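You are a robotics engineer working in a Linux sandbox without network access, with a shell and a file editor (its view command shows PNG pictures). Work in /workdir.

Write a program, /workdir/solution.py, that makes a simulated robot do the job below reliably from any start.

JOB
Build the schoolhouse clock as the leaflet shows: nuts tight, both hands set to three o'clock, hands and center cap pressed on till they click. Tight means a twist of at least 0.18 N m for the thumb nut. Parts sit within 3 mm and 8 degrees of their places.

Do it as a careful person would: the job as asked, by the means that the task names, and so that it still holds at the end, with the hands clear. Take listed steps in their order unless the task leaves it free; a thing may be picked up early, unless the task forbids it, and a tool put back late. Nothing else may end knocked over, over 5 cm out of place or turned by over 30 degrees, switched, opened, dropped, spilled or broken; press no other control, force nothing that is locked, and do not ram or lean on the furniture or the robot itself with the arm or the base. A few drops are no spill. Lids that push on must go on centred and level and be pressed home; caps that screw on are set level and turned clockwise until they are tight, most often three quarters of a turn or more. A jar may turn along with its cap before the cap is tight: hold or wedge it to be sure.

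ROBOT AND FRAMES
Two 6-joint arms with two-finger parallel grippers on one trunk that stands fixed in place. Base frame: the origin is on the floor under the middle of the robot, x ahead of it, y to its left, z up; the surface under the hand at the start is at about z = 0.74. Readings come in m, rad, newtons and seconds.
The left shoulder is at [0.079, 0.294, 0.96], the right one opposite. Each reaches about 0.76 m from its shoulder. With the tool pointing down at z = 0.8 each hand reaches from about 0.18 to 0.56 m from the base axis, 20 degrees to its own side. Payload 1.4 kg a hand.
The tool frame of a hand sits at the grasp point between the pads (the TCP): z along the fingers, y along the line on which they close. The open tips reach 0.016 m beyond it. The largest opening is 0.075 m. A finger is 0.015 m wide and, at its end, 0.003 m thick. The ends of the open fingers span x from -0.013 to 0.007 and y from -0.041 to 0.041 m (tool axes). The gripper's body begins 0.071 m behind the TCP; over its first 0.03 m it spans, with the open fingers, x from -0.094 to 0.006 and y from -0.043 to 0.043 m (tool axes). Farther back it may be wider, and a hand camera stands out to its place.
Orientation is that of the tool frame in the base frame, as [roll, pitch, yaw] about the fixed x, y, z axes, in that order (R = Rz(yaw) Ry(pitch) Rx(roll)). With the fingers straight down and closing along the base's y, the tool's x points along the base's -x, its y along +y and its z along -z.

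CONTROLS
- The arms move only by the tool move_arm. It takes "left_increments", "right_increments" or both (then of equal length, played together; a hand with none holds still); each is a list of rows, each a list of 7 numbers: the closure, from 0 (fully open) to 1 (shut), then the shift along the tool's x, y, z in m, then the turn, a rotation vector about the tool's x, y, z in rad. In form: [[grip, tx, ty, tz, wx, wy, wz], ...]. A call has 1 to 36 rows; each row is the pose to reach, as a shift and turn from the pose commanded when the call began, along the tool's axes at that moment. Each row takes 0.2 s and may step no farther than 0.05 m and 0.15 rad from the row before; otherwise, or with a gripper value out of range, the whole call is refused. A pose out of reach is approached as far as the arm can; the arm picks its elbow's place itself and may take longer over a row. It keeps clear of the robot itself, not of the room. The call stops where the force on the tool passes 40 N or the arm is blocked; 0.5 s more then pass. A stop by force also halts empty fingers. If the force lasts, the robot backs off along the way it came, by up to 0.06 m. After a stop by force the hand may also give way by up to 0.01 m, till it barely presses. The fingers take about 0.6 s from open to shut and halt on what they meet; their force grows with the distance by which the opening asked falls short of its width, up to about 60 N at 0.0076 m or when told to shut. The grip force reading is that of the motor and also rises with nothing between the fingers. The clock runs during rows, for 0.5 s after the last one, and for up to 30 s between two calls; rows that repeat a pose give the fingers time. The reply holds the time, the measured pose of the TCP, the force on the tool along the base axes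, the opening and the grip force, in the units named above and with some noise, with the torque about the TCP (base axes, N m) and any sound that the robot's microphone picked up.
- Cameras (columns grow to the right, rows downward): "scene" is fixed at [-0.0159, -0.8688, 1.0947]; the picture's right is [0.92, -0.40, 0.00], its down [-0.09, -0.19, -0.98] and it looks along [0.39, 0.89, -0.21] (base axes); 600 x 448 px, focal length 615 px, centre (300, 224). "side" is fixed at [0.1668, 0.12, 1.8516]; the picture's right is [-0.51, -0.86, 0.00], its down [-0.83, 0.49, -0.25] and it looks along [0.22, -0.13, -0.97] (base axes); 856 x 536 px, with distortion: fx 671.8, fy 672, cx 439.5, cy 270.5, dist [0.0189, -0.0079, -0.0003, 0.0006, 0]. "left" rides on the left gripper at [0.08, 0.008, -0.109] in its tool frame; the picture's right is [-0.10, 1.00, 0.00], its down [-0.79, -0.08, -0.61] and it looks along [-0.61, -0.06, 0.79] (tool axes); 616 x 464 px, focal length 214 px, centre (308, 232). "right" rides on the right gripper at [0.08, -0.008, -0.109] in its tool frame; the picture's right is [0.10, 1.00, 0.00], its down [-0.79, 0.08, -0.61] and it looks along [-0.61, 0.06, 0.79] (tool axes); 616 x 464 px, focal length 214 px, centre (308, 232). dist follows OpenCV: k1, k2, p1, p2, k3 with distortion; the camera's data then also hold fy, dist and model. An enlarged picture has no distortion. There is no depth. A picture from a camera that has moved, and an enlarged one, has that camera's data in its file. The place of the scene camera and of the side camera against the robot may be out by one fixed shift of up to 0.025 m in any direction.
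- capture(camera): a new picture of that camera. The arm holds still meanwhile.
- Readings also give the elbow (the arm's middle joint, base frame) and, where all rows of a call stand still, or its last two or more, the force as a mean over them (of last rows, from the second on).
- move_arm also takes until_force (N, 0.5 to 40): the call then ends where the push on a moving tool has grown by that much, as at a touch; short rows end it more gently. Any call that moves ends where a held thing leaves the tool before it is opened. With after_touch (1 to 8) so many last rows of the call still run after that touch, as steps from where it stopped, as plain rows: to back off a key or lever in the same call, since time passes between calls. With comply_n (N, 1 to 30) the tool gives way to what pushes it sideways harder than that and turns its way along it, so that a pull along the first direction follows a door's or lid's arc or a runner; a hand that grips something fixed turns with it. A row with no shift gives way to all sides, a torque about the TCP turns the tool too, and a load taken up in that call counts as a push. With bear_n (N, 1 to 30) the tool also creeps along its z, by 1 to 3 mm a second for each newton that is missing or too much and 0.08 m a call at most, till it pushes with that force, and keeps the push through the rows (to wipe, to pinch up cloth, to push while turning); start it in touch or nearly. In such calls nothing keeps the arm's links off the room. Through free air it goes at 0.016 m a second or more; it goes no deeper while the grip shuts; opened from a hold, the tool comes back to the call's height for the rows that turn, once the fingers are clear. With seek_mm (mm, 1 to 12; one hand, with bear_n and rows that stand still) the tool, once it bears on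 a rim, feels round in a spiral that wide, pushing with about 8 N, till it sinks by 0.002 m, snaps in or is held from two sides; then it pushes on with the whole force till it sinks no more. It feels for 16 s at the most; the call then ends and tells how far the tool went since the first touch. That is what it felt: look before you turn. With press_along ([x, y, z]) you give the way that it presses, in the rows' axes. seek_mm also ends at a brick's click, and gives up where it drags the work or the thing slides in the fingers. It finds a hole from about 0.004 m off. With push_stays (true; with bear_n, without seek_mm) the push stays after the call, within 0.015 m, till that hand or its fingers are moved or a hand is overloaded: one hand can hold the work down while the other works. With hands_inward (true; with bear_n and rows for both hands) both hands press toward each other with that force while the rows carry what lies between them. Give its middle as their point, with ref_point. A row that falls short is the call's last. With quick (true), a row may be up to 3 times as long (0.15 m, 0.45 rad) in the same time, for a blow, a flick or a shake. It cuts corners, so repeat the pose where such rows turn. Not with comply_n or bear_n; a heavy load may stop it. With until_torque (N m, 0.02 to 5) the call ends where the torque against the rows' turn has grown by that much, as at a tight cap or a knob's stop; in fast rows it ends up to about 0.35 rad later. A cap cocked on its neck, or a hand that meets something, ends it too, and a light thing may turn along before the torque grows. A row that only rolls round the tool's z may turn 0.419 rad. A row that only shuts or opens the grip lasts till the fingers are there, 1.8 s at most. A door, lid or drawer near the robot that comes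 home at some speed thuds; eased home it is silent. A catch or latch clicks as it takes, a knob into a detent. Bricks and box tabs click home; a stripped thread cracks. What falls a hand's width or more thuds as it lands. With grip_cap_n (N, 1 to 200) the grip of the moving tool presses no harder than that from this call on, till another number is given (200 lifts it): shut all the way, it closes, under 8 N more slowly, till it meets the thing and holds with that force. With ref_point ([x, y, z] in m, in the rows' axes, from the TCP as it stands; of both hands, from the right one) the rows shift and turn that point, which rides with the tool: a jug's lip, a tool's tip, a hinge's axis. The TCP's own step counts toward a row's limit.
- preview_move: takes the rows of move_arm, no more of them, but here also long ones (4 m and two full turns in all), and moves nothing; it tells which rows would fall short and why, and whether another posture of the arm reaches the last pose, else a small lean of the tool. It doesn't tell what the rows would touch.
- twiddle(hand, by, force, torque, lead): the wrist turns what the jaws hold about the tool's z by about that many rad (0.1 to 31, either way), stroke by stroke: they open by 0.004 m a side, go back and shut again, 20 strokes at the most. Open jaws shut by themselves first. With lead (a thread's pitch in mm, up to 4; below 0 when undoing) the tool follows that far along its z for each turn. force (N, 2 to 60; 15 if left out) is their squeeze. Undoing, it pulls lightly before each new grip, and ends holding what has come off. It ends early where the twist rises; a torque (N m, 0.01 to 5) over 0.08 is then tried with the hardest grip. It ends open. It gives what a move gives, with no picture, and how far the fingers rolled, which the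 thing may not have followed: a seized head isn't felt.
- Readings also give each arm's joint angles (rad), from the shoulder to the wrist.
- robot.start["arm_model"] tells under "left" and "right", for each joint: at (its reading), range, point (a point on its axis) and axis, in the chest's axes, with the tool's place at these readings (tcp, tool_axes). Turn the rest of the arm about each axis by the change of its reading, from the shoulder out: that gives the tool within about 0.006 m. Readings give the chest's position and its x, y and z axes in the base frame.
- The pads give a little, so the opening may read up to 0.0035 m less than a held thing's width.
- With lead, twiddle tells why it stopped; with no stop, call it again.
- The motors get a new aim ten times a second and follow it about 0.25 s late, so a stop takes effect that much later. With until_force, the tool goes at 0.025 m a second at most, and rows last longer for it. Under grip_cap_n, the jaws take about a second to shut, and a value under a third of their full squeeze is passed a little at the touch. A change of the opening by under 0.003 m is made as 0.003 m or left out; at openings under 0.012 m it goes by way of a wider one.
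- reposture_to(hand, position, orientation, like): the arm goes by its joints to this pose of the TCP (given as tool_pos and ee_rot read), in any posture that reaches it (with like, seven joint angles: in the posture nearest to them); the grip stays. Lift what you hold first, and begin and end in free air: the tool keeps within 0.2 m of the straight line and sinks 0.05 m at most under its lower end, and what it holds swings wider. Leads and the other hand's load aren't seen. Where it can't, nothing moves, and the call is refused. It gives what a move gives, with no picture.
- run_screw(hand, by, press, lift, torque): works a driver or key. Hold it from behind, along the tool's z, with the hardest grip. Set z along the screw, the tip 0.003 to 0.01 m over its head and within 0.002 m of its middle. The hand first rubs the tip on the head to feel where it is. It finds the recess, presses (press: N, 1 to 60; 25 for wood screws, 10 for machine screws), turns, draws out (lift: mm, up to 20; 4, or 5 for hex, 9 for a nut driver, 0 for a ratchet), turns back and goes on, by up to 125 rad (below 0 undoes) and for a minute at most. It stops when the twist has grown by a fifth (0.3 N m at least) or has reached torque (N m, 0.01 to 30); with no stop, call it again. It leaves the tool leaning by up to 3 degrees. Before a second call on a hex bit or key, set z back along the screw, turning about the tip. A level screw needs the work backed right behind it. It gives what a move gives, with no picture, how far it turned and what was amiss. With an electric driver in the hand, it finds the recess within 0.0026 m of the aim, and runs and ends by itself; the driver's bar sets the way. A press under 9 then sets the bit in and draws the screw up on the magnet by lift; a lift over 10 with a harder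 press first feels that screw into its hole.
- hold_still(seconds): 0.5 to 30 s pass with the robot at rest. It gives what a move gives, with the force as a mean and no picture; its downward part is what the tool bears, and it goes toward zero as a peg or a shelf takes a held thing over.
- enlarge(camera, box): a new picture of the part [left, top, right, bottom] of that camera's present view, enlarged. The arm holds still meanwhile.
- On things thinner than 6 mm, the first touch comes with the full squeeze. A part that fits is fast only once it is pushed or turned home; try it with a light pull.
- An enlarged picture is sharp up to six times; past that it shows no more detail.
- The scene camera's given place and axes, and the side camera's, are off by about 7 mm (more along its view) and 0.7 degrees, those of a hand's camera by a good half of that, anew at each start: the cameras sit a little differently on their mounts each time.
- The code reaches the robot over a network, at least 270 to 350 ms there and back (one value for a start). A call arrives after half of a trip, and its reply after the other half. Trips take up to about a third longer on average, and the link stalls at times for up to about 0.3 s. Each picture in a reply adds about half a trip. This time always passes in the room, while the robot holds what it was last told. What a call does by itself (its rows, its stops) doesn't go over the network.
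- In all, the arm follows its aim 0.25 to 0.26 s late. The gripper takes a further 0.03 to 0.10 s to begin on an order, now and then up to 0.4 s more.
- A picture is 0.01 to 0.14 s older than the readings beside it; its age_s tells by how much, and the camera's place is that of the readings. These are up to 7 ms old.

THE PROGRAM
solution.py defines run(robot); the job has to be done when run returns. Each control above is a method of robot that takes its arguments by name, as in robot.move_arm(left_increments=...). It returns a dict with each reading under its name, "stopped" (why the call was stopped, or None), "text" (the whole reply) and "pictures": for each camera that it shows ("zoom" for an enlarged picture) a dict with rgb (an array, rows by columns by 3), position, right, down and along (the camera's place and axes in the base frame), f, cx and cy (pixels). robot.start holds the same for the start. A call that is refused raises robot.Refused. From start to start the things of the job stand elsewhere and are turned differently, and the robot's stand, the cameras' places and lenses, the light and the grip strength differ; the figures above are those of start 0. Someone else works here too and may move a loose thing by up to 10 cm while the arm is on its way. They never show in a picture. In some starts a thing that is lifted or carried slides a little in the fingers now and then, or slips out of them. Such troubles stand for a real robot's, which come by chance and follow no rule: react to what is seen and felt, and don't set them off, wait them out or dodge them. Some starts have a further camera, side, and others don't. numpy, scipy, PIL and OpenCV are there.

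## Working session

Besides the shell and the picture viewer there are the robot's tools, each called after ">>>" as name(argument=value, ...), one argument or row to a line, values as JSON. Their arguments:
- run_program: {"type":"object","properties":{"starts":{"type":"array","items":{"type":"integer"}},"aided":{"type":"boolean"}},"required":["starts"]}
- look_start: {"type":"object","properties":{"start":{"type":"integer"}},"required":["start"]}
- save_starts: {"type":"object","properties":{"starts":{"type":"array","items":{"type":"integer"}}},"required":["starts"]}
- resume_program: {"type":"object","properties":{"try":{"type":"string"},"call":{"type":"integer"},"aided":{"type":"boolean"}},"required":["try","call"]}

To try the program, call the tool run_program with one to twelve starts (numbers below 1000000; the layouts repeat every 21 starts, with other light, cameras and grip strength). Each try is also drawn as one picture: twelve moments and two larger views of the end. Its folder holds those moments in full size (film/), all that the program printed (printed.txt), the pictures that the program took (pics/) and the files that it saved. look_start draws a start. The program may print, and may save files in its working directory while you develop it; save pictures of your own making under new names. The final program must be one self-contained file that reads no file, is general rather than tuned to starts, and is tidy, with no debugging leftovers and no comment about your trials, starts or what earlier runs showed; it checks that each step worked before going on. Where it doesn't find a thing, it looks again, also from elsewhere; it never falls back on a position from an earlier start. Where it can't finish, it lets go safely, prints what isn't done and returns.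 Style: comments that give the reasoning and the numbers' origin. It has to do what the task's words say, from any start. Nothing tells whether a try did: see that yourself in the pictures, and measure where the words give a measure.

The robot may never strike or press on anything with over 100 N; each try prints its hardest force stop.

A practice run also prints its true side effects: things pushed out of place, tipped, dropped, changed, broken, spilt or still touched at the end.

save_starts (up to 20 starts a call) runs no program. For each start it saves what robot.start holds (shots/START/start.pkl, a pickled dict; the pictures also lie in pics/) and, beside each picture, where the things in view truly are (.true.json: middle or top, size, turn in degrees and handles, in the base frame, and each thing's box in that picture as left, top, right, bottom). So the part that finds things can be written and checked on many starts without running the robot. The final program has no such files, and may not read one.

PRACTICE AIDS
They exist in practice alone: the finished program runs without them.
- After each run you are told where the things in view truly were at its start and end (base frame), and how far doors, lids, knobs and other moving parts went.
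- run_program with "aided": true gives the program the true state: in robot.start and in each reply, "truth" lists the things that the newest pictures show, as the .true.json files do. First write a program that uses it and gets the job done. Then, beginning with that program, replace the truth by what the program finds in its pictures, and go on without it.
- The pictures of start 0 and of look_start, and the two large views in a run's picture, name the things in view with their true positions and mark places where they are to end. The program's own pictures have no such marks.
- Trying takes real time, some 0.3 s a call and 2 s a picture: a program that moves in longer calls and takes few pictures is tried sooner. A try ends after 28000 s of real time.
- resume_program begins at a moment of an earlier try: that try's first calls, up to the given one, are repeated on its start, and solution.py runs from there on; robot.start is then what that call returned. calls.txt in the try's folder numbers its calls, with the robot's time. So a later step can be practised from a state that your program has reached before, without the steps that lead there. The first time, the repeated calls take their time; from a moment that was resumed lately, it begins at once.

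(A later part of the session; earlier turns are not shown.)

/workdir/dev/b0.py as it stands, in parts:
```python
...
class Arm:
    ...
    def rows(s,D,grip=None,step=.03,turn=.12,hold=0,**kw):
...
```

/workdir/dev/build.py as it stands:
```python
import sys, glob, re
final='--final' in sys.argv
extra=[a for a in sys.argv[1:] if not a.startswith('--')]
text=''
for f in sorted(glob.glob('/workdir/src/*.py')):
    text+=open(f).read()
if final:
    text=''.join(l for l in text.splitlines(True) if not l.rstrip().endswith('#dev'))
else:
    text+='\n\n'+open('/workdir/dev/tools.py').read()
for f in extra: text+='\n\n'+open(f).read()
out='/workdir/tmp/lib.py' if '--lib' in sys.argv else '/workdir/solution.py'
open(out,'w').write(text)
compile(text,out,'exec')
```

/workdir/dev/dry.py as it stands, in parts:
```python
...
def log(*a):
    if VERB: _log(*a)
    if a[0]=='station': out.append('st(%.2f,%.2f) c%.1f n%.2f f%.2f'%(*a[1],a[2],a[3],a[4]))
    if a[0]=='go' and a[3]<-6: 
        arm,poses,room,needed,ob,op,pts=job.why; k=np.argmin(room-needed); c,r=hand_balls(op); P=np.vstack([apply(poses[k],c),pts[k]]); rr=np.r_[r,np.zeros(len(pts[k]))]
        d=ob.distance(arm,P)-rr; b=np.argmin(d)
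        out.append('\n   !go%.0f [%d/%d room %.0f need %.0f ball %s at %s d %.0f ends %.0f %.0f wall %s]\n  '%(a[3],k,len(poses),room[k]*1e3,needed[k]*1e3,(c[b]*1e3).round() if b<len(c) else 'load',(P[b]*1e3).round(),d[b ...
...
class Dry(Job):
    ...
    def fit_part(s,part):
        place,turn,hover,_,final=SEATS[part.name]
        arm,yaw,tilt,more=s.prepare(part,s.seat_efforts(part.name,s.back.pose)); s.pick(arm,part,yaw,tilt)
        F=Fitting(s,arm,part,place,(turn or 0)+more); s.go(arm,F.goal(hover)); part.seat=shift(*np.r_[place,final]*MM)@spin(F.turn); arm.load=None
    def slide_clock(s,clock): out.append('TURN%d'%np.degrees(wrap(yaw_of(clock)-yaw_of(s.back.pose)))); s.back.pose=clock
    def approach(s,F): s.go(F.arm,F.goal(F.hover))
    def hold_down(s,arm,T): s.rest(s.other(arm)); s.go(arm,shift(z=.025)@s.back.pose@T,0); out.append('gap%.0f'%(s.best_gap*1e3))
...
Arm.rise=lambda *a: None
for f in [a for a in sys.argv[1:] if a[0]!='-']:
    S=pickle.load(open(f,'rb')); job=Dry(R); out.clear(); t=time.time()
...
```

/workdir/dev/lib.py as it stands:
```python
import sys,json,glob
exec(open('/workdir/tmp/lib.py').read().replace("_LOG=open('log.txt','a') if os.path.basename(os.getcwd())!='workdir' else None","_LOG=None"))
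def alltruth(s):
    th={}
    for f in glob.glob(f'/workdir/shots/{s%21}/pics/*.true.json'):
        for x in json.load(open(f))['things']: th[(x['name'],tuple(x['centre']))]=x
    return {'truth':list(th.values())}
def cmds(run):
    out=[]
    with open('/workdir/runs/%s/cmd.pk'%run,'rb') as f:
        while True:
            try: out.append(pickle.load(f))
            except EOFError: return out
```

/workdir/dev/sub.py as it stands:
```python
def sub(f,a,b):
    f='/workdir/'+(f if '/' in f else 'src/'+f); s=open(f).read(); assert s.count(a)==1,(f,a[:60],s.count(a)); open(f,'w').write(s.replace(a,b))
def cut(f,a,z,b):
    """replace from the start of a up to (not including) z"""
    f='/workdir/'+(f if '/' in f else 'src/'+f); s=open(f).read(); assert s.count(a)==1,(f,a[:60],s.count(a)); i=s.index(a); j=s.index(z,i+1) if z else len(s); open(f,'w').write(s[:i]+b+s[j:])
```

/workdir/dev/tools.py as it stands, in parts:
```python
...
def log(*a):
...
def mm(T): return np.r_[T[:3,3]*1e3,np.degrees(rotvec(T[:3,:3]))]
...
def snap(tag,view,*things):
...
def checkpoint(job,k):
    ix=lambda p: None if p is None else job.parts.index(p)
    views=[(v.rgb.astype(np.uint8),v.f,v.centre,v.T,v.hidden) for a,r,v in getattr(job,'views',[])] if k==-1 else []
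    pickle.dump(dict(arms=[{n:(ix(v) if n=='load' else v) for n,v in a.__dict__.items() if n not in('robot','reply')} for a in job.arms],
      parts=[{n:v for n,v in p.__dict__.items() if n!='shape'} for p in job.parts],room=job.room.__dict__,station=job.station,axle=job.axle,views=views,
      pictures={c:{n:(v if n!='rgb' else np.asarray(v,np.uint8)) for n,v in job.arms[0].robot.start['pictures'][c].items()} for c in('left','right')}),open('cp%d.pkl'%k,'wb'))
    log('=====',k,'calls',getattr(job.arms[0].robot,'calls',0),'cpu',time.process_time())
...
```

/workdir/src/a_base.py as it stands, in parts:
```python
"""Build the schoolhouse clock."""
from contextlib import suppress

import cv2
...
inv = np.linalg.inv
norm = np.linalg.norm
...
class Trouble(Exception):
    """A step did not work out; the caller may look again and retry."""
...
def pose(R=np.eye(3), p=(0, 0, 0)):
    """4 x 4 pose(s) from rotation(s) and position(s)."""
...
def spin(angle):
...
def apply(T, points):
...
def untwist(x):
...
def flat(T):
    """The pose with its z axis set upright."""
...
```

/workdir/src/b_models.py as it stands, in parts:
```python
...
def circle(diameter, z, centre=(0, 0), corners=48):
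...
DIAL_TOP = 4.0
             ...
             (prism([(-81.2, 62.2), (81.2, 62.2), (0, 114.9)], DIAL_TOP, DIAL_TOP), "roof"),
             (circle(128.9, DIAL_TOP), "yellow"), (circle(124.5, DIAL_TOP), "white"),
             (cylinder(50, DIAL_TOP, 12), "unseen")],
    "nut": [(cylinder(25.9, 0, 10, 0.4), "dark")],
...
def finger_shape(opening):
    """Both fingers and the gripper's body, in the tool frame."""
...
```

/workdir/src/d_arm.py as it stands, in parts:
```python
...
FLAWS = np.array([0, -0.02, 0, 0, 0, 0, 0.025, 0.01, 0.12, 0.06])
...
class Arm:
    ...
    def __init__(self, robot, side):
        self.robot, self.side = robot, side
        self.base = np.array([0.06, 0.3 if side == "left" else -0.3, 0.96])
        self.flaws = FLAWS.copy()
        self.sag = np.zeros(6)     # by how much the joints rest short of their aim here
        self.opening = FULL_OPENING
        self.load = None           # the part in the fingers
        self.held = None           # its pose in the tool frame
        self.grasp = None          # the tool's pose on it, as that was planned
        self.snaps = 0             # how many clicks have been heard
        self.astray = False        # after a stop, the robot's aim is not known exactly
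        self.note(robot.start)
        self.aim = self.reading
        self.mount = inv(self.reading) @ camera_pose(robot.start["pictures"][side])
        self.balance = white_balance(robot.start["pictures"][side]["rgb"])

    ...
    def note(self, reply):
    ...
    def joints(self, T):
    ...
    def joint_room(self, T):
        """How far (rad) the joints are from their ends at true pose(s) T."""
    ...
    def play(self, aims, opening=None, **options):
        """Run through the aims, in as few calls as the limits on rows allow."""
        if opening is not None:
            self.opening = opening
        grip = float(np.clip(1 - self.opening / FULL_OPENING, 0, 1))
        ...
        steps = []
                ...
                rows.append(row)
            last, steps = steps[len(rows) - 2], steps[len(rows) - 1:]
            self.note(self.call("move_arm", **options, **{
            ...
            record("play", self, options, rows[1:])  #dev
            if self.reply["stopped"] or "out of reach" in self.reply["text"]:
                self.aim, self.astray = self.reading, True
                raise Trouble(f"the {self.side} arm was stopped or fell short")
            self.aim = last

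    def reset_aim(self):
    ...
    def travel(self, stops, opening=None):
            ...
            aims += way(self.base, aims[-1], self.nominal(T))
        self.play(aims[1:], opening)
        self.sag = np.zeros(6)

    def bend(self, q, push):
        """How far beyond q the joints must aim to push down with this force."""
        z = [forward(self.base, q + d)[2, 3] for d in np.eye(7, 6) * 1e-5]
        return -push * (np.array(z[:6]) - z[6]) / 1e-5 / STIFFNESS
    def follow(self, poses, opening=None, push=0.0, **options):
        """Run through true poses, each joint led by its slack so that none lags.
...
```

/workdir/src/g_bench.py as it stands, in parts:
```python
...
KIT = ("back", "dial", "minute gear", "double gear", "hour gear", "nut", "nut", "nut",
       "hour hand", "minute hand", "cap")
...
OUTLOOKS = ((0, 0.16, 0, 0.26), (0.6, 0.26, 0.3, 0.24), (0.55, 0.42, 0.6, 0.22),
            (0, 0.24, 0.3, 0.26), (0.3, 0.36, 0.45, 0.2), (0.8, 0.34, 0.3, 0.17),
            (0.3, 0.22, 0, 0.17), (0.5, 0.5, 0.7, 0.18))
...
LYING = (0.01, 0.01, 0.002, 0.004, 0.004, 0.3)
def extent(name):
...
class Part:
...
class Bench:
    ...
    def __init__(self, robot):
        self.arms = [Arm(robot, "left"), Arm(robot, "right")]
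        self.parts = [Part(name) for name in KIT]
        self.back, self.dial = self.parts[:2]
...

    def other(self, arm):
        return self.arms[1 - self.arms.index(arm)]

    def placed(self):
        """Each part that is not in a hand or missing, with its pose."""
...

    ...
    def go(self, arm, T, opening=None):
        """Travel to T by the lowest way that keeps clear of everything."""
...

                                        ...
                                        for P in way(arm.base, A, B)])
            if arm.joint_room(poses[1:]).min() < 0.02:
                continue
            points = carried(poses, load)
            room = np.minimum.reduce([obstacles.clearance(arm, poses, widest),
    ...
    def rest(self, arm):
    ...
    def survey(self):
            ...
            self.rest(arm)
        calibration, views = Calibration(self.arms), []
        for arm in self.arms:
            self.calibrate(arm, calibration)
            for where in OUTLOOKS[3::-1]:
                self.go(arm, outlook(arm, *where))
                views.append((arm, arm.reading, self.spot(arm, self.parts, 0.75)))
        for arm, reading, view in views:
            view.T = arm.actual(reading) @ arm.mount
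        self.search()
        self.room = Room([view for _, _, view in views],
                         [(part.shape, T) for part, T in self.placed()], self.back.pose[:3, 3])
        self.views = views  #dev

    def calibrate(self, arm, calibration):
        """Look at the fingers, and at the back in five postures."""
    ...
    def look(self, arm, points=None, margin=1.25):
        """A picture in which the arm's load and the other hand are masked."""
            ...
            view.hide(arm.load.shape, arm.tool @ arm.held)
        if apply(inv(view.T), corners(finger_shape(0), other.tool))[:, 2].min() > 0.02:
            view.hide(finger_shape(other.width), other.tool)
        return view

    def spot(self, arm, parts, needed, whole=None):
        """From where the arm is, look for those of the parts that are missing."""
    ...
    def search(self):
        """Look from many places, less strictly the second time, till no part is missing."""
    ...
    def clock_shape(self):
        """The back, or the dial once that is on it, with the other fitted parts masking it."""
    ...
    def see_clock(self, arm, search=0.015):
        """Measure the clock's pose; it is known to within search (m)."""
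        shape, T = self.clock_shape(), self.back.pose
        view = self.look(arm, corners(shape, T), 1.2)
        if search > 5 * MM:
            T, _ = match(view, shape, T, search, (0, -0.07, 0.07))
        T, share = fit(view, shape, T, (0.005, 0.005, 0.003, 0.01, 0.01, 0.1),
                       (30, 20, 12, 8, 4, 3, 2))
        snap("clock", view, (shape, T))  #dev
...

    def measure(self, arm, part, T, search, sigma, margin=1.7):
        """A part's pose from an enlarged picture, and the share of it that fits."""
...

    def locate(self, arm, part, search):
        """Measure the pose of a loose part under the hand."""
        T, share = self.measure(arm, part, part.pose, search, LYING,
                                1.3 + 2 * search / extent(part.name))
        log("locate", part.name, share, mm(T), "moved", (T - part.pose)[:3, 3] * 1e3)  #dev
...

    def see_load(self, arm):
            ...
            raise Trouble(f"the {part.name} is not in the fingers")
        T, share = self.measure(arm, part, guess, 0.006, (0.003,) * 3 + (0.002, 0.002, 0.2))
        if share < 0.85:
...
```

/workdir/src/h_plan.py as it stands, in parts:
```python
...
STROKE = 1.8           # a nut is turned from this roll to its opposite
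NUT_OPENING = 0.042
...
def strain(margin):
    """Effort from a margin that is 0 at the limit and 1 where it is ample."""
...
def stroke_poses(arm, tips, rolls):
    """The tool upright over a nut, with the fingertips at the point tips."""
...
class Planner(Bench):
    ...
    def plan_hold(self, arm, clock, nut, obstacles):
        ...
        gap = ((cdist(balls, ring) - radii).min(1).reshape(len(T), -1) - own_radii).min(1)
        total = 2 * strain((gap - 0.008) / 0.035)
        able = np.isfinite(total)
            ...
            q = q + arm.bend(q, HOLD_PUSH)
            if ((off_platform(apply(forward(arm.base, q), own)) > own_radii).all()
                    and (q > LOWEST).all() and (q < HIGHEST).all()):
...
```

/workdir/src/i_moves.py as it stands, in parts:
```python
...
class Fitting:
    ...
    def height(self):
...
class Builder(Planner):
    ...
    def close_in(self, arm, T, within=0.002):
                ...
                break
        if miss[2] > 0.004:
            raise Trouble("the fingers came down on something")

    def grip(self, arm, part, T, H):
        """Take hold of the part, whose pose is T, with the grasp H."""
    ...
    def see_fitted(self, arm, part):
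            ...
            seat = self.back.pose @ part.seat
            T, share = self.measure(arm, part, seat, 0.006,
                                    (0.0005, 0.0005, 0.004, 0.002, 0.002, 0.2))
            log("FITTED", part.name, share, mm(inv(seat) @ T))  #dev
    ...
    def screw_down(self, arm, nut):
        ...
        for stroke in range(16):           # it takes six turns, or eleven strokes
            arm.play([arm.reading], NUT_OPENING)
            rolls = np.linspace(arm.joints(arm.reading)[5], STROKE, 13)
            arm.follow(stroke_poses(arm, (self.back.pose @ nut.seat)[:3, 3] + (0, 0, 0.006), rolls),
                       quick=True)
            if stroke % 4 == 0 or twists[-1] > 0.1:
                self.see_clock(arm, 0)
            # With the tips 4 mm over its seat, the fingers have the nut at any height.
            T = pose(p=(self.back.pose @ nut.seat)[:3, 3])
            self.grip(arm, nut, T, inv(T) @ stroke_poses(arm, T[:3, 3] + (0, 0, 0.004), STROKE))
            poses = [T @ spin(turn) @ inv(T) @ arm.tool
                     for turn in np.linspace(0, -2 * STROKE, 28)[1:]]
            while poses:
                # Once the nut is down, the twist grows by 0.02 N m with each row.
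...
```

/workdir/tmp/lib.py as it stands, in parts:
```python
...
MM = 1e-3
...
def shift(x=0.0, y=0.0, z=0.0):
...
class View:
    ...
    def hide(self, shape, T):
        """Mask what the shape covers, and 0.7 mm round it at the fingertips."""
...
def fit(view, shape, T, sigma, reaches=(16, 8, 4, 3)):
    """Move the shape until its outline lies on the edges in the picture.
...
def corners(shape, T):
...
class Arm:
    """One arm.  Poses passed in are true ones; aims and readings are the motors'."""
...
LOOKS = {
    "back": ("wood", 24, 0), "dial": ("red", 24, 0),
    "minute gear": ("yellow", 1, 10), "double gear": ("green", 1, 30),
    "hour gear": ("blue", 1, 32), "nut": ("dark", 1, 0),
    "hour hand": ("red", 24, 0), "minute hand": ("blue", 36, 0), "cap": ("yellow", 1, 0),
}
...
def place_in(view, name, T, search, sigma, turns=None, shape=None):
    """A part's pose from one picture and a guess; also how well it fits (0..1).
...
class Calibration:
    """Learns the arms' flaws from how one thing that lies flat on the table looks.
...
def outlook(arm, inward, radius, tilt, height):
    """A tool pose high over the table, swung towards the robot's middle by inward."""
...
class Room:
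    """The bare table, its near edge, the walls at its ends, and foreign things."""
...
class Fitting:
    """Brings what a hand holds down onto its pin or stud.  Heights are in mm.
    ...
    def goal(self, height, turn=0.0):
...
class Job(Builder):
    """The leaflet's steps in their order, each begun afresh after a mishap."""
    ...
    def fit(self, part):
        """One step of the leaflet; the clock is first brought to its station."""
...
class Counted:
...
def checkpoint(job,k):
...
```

```bash
cd /workdir && cat > /tmp/e.py <<'E'
from sub import *
sub('b_models.py','''             (circle(128.9, DIAL_TOP), "yellow"), (circle(124.5, DIAL_TOP), "white"),
''','''             # The printed face is a little taller than wide.
             (circle(126.8, DIAL_TOP, (0, -0.2)) * (1, 1.0334, 1), "yellow"),
             (circle(122.2, DIAL_TOP, (0, -0.2)) * (1, 1.0334, 1), "white"),
''')
sub('g_bench.py','''        shape, T = self.clock_shape(), self.back.pose
        view = self.look(arm, corners(shape, T), 1.2)''','''        shape, T = self.clock_shape(), flat(self.back.pose)
        view = self.look(arm, corners(shape, T), 1.2)''')
sub('g_bench.py','(0.005, 0.005, 0.003, 0.01, 0.01, 0.1),\n                       (30','(0.005, 0.005, 0.002, 0.002, 0.002, 0.1),\n                       (30')
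cut('g_bench.py','''        if apply(inv(view.T), corners(finger_shape(0), other.tool))''','''        return view

    def spot''','''        # A hand that pushes is bent by some millimetres, so its fingers are taken wider.
        view.hide([piece for piece in finger_shape(other.width) + finger_shape(other.width + 0.012)
                   if apply(inv(view.T) @ other.tool, piece[0])[:, 2].min() > 0.02], other.tool)
''')
# stops
sub('d_arm.py','''            if self.reply["stopped"] or "out of reach" in self.reply["text"]:
                self.aim, self.astray = self.reading, True
                raise Trouble(f"the {self.side} arm was stopped or fell short")
            self.aim = last
''','''            short = re.search(r"out of reach[^\\n]*?row (\\d+)", self.reply["text"])
            if self.reply["stopped"]:      # the robot then aims both arms where they are
                for arm in (self, self.partner):
                    arm.note(self.reply)
                    arm.aim, arm.astray = arm.reading, True
                raise Trouble(f"the {self.side} arm was stopped: {self.reply['stopped']}")
            self.aim = self.aim @ untwist(rows[int(short.group(1)) - 1 if short else -1])
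            if short:
                self.astray = True
                raise Trouble(f"the {self.side} arm fell short")
''')
sub('d_arm.py','last, steps = steps[len(rows) - 2], steps[len(rows) - 1:]','steps = steps[len(rows) - 1:]')
sub('a_base.py','from contextlib import suppress\n','import re\nfrom contextlib import suppress\n')
sub('d_arm.py','''        self.flaws = FLAWS.copy()
''','''        self.partner = None        # the other arm
        self.flaws = FLAWS.copy()
''')
sub('d_arm.py','''        self.play(aims[1:], opening)
        self.sag = np.zeros(6)
''','''        self.play(aims[1:], opening)
        self.sag = np.zeros(6)
        if norm((self.aim - self.reading)[:3, 3]) > 0.035:      # it trails by 0.02 at most
            self.astray = True
            raise Trouble(f"the {self.side} arm did not arrive")
''')
cut('g_bench.py','''    def other(self, arm):''','''    def placed(self):''','')
sub('g_bench.py','''        self.parts = [Part(name) for name in KIT]''','''        self.arms[0].partner, self.arms[1].partner = self.arms[::-1]
        self.parts = [Part(name) for name in KIT]''')
import re,glob
for f in glob.glob('/workdir/src/*.py')+['/workdir/dev/dry.py']:
    s=open(f).read(); s2=re.sub(r'\b(self|s)\.other\(arm\)','arm.partner',s)
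    if s2!=s: open(f,'w').write(s2)
sub('dev/tools.py',"if n not in('robot','reply')","if n not in('robot','reply','partner')")
cut('g_bench.py','''        calibration, views = Calibration(self.arms), []''','''        self.search()
        self.room''','''        calibration, views = Calibration(self.arms), []
        for arm in self.arms:
            self.calibrate(arm, calibration)
            self.rest(arm)
        for arm in self.arms:
            for where in OUTLOOKS[3::-1]:
                self.go(arm, outlook(arm, *where))
                views.append(self.spot(arm, self.parts, 0.75))
''')
sub('g_bench.py','''        self.room = Room([view for _, _, view in views],
                         [(part.shape, T) for part, T in self.placed()], self.back.pose[:3, 3])''','''        self.room = Room(views, [(part.shape, T) for part, T in self.placed()],
                         self.back.pose[:3, 3])''')
sub('dev/tools.py',"for a,r,v in getattr(job,'views',[])","for v in getattr(job,'views',[])")
# load
cut('g_bench.py','''    def measure(self, arm, part''','''    def locate(self''','''    def measure(self, view, part, T, search, sigma):
        """A part's pose from an enlarged picture, and the share of it that fits."""
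        shape = self.clock_shape() if part is self.back else part.shape
        turns = (0, -0.15, 0.15) if LOOKS[part.name][1] > 1 else (0,)
        # Mostly the guess is right to a few pixels, and then no search can mislead.
        best = fit(view, shape, T, sigma, (8, 4, 3))
        if best[1] < 0.9:
            best = max(best, place_in(view, part.name, T, search, sigma, turns, shape),
                       key=lambda result: result[1])
        snap(part.name, view, (shape, best[0]))  #dev
        return best

''')
sub('g_bench.py','''        T, share = self.measure(arm, part, part.pose, search, LYING,
                                1.3 + 2 * search / extent(part.name))''','''        view = arm.look(corners(part.shape, part.pose), 1.3 + 2 * search / extent(part.name))
        T, share = self.measure(view, part, part.pose, search, LYING)''')
cut('g_bench.py','''        T, share = self.measure(arm, part, guess, 0.006''',None,'''        view = arm.look(corners(part.shape, guess), 1.7)
        T, share = self.measure(view, part, guess, 0.006, (0.003,) * 3 + (0.002, 0.002, 0.2))
        if share < 0.85:
            tipped, better = self.measure(view, part, T, 0.004, (0.003,) * 3 + (0.1, 0.1, 0.2))
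            log("  tipped?", share, better, mm(inv(guess) @ tipped))  #dev
            if better > share + 0.1:
                T, share = tipped, better
        # A middling fit is noisy, so it has to beat the pose that was known before.
        before = fit(view, part.shape, guess, (1e-6,) * 6, (3,))[1]
        log("load", part.name, share, before, arm.width * 1e3, "change", mm(inv(guess) @ T), "in tool", (inv(arm.tool) @ T)[:3, 3] * 1e3)  #dev
        if share > np.clip(before + 0.08, 0.55, 0.9):
            arm.held = inv(arm.tool) @ T
''')
sub('i_moves.py','''            T, share = self.measure(arm, part, seat, 0.006,
''','''            T, share = self.measure(arm.look(corners(part.shape, seat), 1.7), part, seat, 0.006,
''')
# strokes
cut('i_moves.py','''            arm.play([arm.reading], NUT_OPENING)''','''            while poses:''','''            arm.play([arm.reading], NUT_OPENING)
            # With the tips 4 mm over its seat, the fingers have the nut at any height.
            tips = apply(self.back.pose, nut.seat[:3, 3] + (0, 0, 0.004))
            arm.follow(stroke_poses(arm, tips + (0, 0, 0.002),
                                    np.linspace(arm.joints(arm.reading)[5], STROKE, 13)), quick=True)
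            self.see_clock(arm, 0)
            T = pose(p=apply(self.back.pose, nut.seat[:3, 3]))
            self.grip(arm, nut, T, inv(T) @ stroke_poses(arm, T[:3, 3] + (0, 0, 0.004), STROKE))
            poses = [arm.tool @ arm.held @ spin(turn) @ inv(arm.held)
                     for turn in np.linspace(0, -2 * STROKE, 28)[1:]]
''')
sub('i_moves.py','''        if miss[2] > 0.004:
            raise Trouble("the fingers came down on something")''','''        if miss[2] > 0.004 or norm(miss) > 0.007:
            raise Trouble("something is in the fingers' way")''')
sub('h_plan.py','total = 2 * strain((gap - 0.008) / 0.035)','total = 2 * strain((gap - 0.015) / 0.03)')
sub('h_plan.py','> own_radii).all()','> own_radii + 0.015).all()')
# joint limits on routes
sub('g_bench.py','''            if arm.joint_room(poses[1:]).min() < 0.02:
                continue
''','''            if arm.joint_room(poses).min() < min(0.02, arm.joint_room(start) - 0.01):
                continue
''')
E
PYTHONPATH=dev python3 /tmp/e.py; python3 dev/build.py --lib; python3 dev/dry.py runs/036*/cp-1.pkl
```

```text
Traceback (most recent call last):
  File "<string>", line 549, in call
AttributeError: type object 'R' has no attribute 'move_arm'

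During handling of the above exception, another exception occurred:

Traceback (most recent call last):
  File "/workdir/dev/dry.py", line 46, in <module>
    try: job.build()
         ~~~~~~~~~^^
  File "<string>", line 2158, in build
  File "<string>", line 2120, in attempt
  File "<string>", line 2135, in fit
  File "<string>", line 2025, in fit_nut
  File "<string>", line 679, in ease
  File "<string>", line 617, in play
  File "<string>", line 550, in call
AttributeError: type object 'R' has no attribute 'Refused'
```

```bash
cd /workdir && cat > /tmp/e.py <<'E'
from sub import *
cut('dev/dry.py','    def approach(s,F)','for f in [a','''    def hold_down(s,arm,T): s.rest(arm.partner); s.go(arm,shift(z=.025)@s.back.pose@T,0); out.append('gap%.0f'%(s.best_gap*1e3))
    def start_nut(s,F): s.go(F.arm,F.goal(F.hover)); F.part.seat=shift(*np.r_[F.place,28]*MM); F.arm.load=None
    def screw_down(s,*a): pass
    def let_go(s,*a): pass
    def see_clock(s,*a): pass
    def inspect(s,arm,part): part.done=True
    def attempt(s,step,*a): s.shunned=[]; step(*a)
    def finish(s):
        for a in s.arms: s.rest(a)
Arm.rise=Arm.ease=lambda *a: None
''')
sub('dev/dry.py','spin(F.turn); arm.load=None','spin(F.turn); arm.load=None; part.done=True')
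sub('dev/dry.py',"        F=Fitting(s,arm,part,place","        F=Fitting(s,arm,part,place")
sub('dev/dry.py',"    if a[0]=='go' and a[3]<-6: ","    if a[0]=='go' and -1e9<a[3]<-6: ")
E
PYTHONPATH=dev python3 /tmp/e.py;  python3 dev/dry.py runs/036*/cp-1.pkl
```

```text
036_start21 st(0.36,0.04) c0.8 n0.40 f0.45 dg:L0> n:L0> mh:L0> B:L0> mg:R0 dg:L0 hg:L6 D:L0 TURN45 n:L0 gap42 n:R0 gap38 TURN75 n:R6> n:R0 gap39 hh:R4> hh:R0 mh:L0> mh:L0 c:R0 8s
036_start22 st(0.41,-0.07) c0.6 n0.41 f0.51 n:R0> n:R0> B:L6> mg:R4 dg:L6 hg:R4 D:L0 n:R0 gap43 n:L0 gap33 TURN-59 n:R0> n:L0 gap35 hh:R0 mh:L0 c:R0 4s
036_start23 st(0.41,0.09) c1.0 n0.41 f0.53 mg:L0> n:L0> hh:L0> B:L0> mg:L0 dg:L7 hg:L6 D:L0 n:L0 gap37 TURN75 n:L0 gap43 n:R6> n:R0 gap34 hh:L0 mh:L0 TROUBLE the cap cannot be reached 5s
036_start24 st(0.40,0.10) c0.2 n0.39 f0.52 B:L0> mg:L6 dg:R4 hg:R4 D:L0 
   !go-7 [2/30 room 13 need 20 ball [ -44.    0. -195.] at [ 548.  386. 1023.] d 13 ends 13 24 wall [-0.72  0.44]]
   n:L0 gap25 n:R0> n:L0 gap23 TURN-45 n:L4> n:R0 gap39 hh:R7> hh:L0 mh:L0 c:L0 4s
036_start25 st(0.41,0.11) c0.6 n0.40 f0.54 n:L0> B:L0> mg:L4 dg:L6 hg:L6 D:L0 n:L0 gap39 n:R0 TROUBLE there is no clear way 2s
036_start27 st(0.37,-0.05) c0.5 n0.39 f0.47 n:R0> hh:R2> B:L0> mg:R2 dg:R4 hg:R4 
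   !go-31 [11/32 room -11 need 20 ball [-78.  46. -85.] at [ 426.  328. 1072.] d -11 ends -25 18 wall [-0.69  0.35]]
   TROUBLE there is no clear way 1s
```

```bash
cd /workdir && cat > dev/x20.py <<'E'
def run(robot):
    job=Job(Counted(robot))
    try: job.attempt(job.survey); checkpoint(job,-1)
    except Trouble as t: print(t)
E
python3 dev/build.py dev/x20.py
```

```text
(no output)
```

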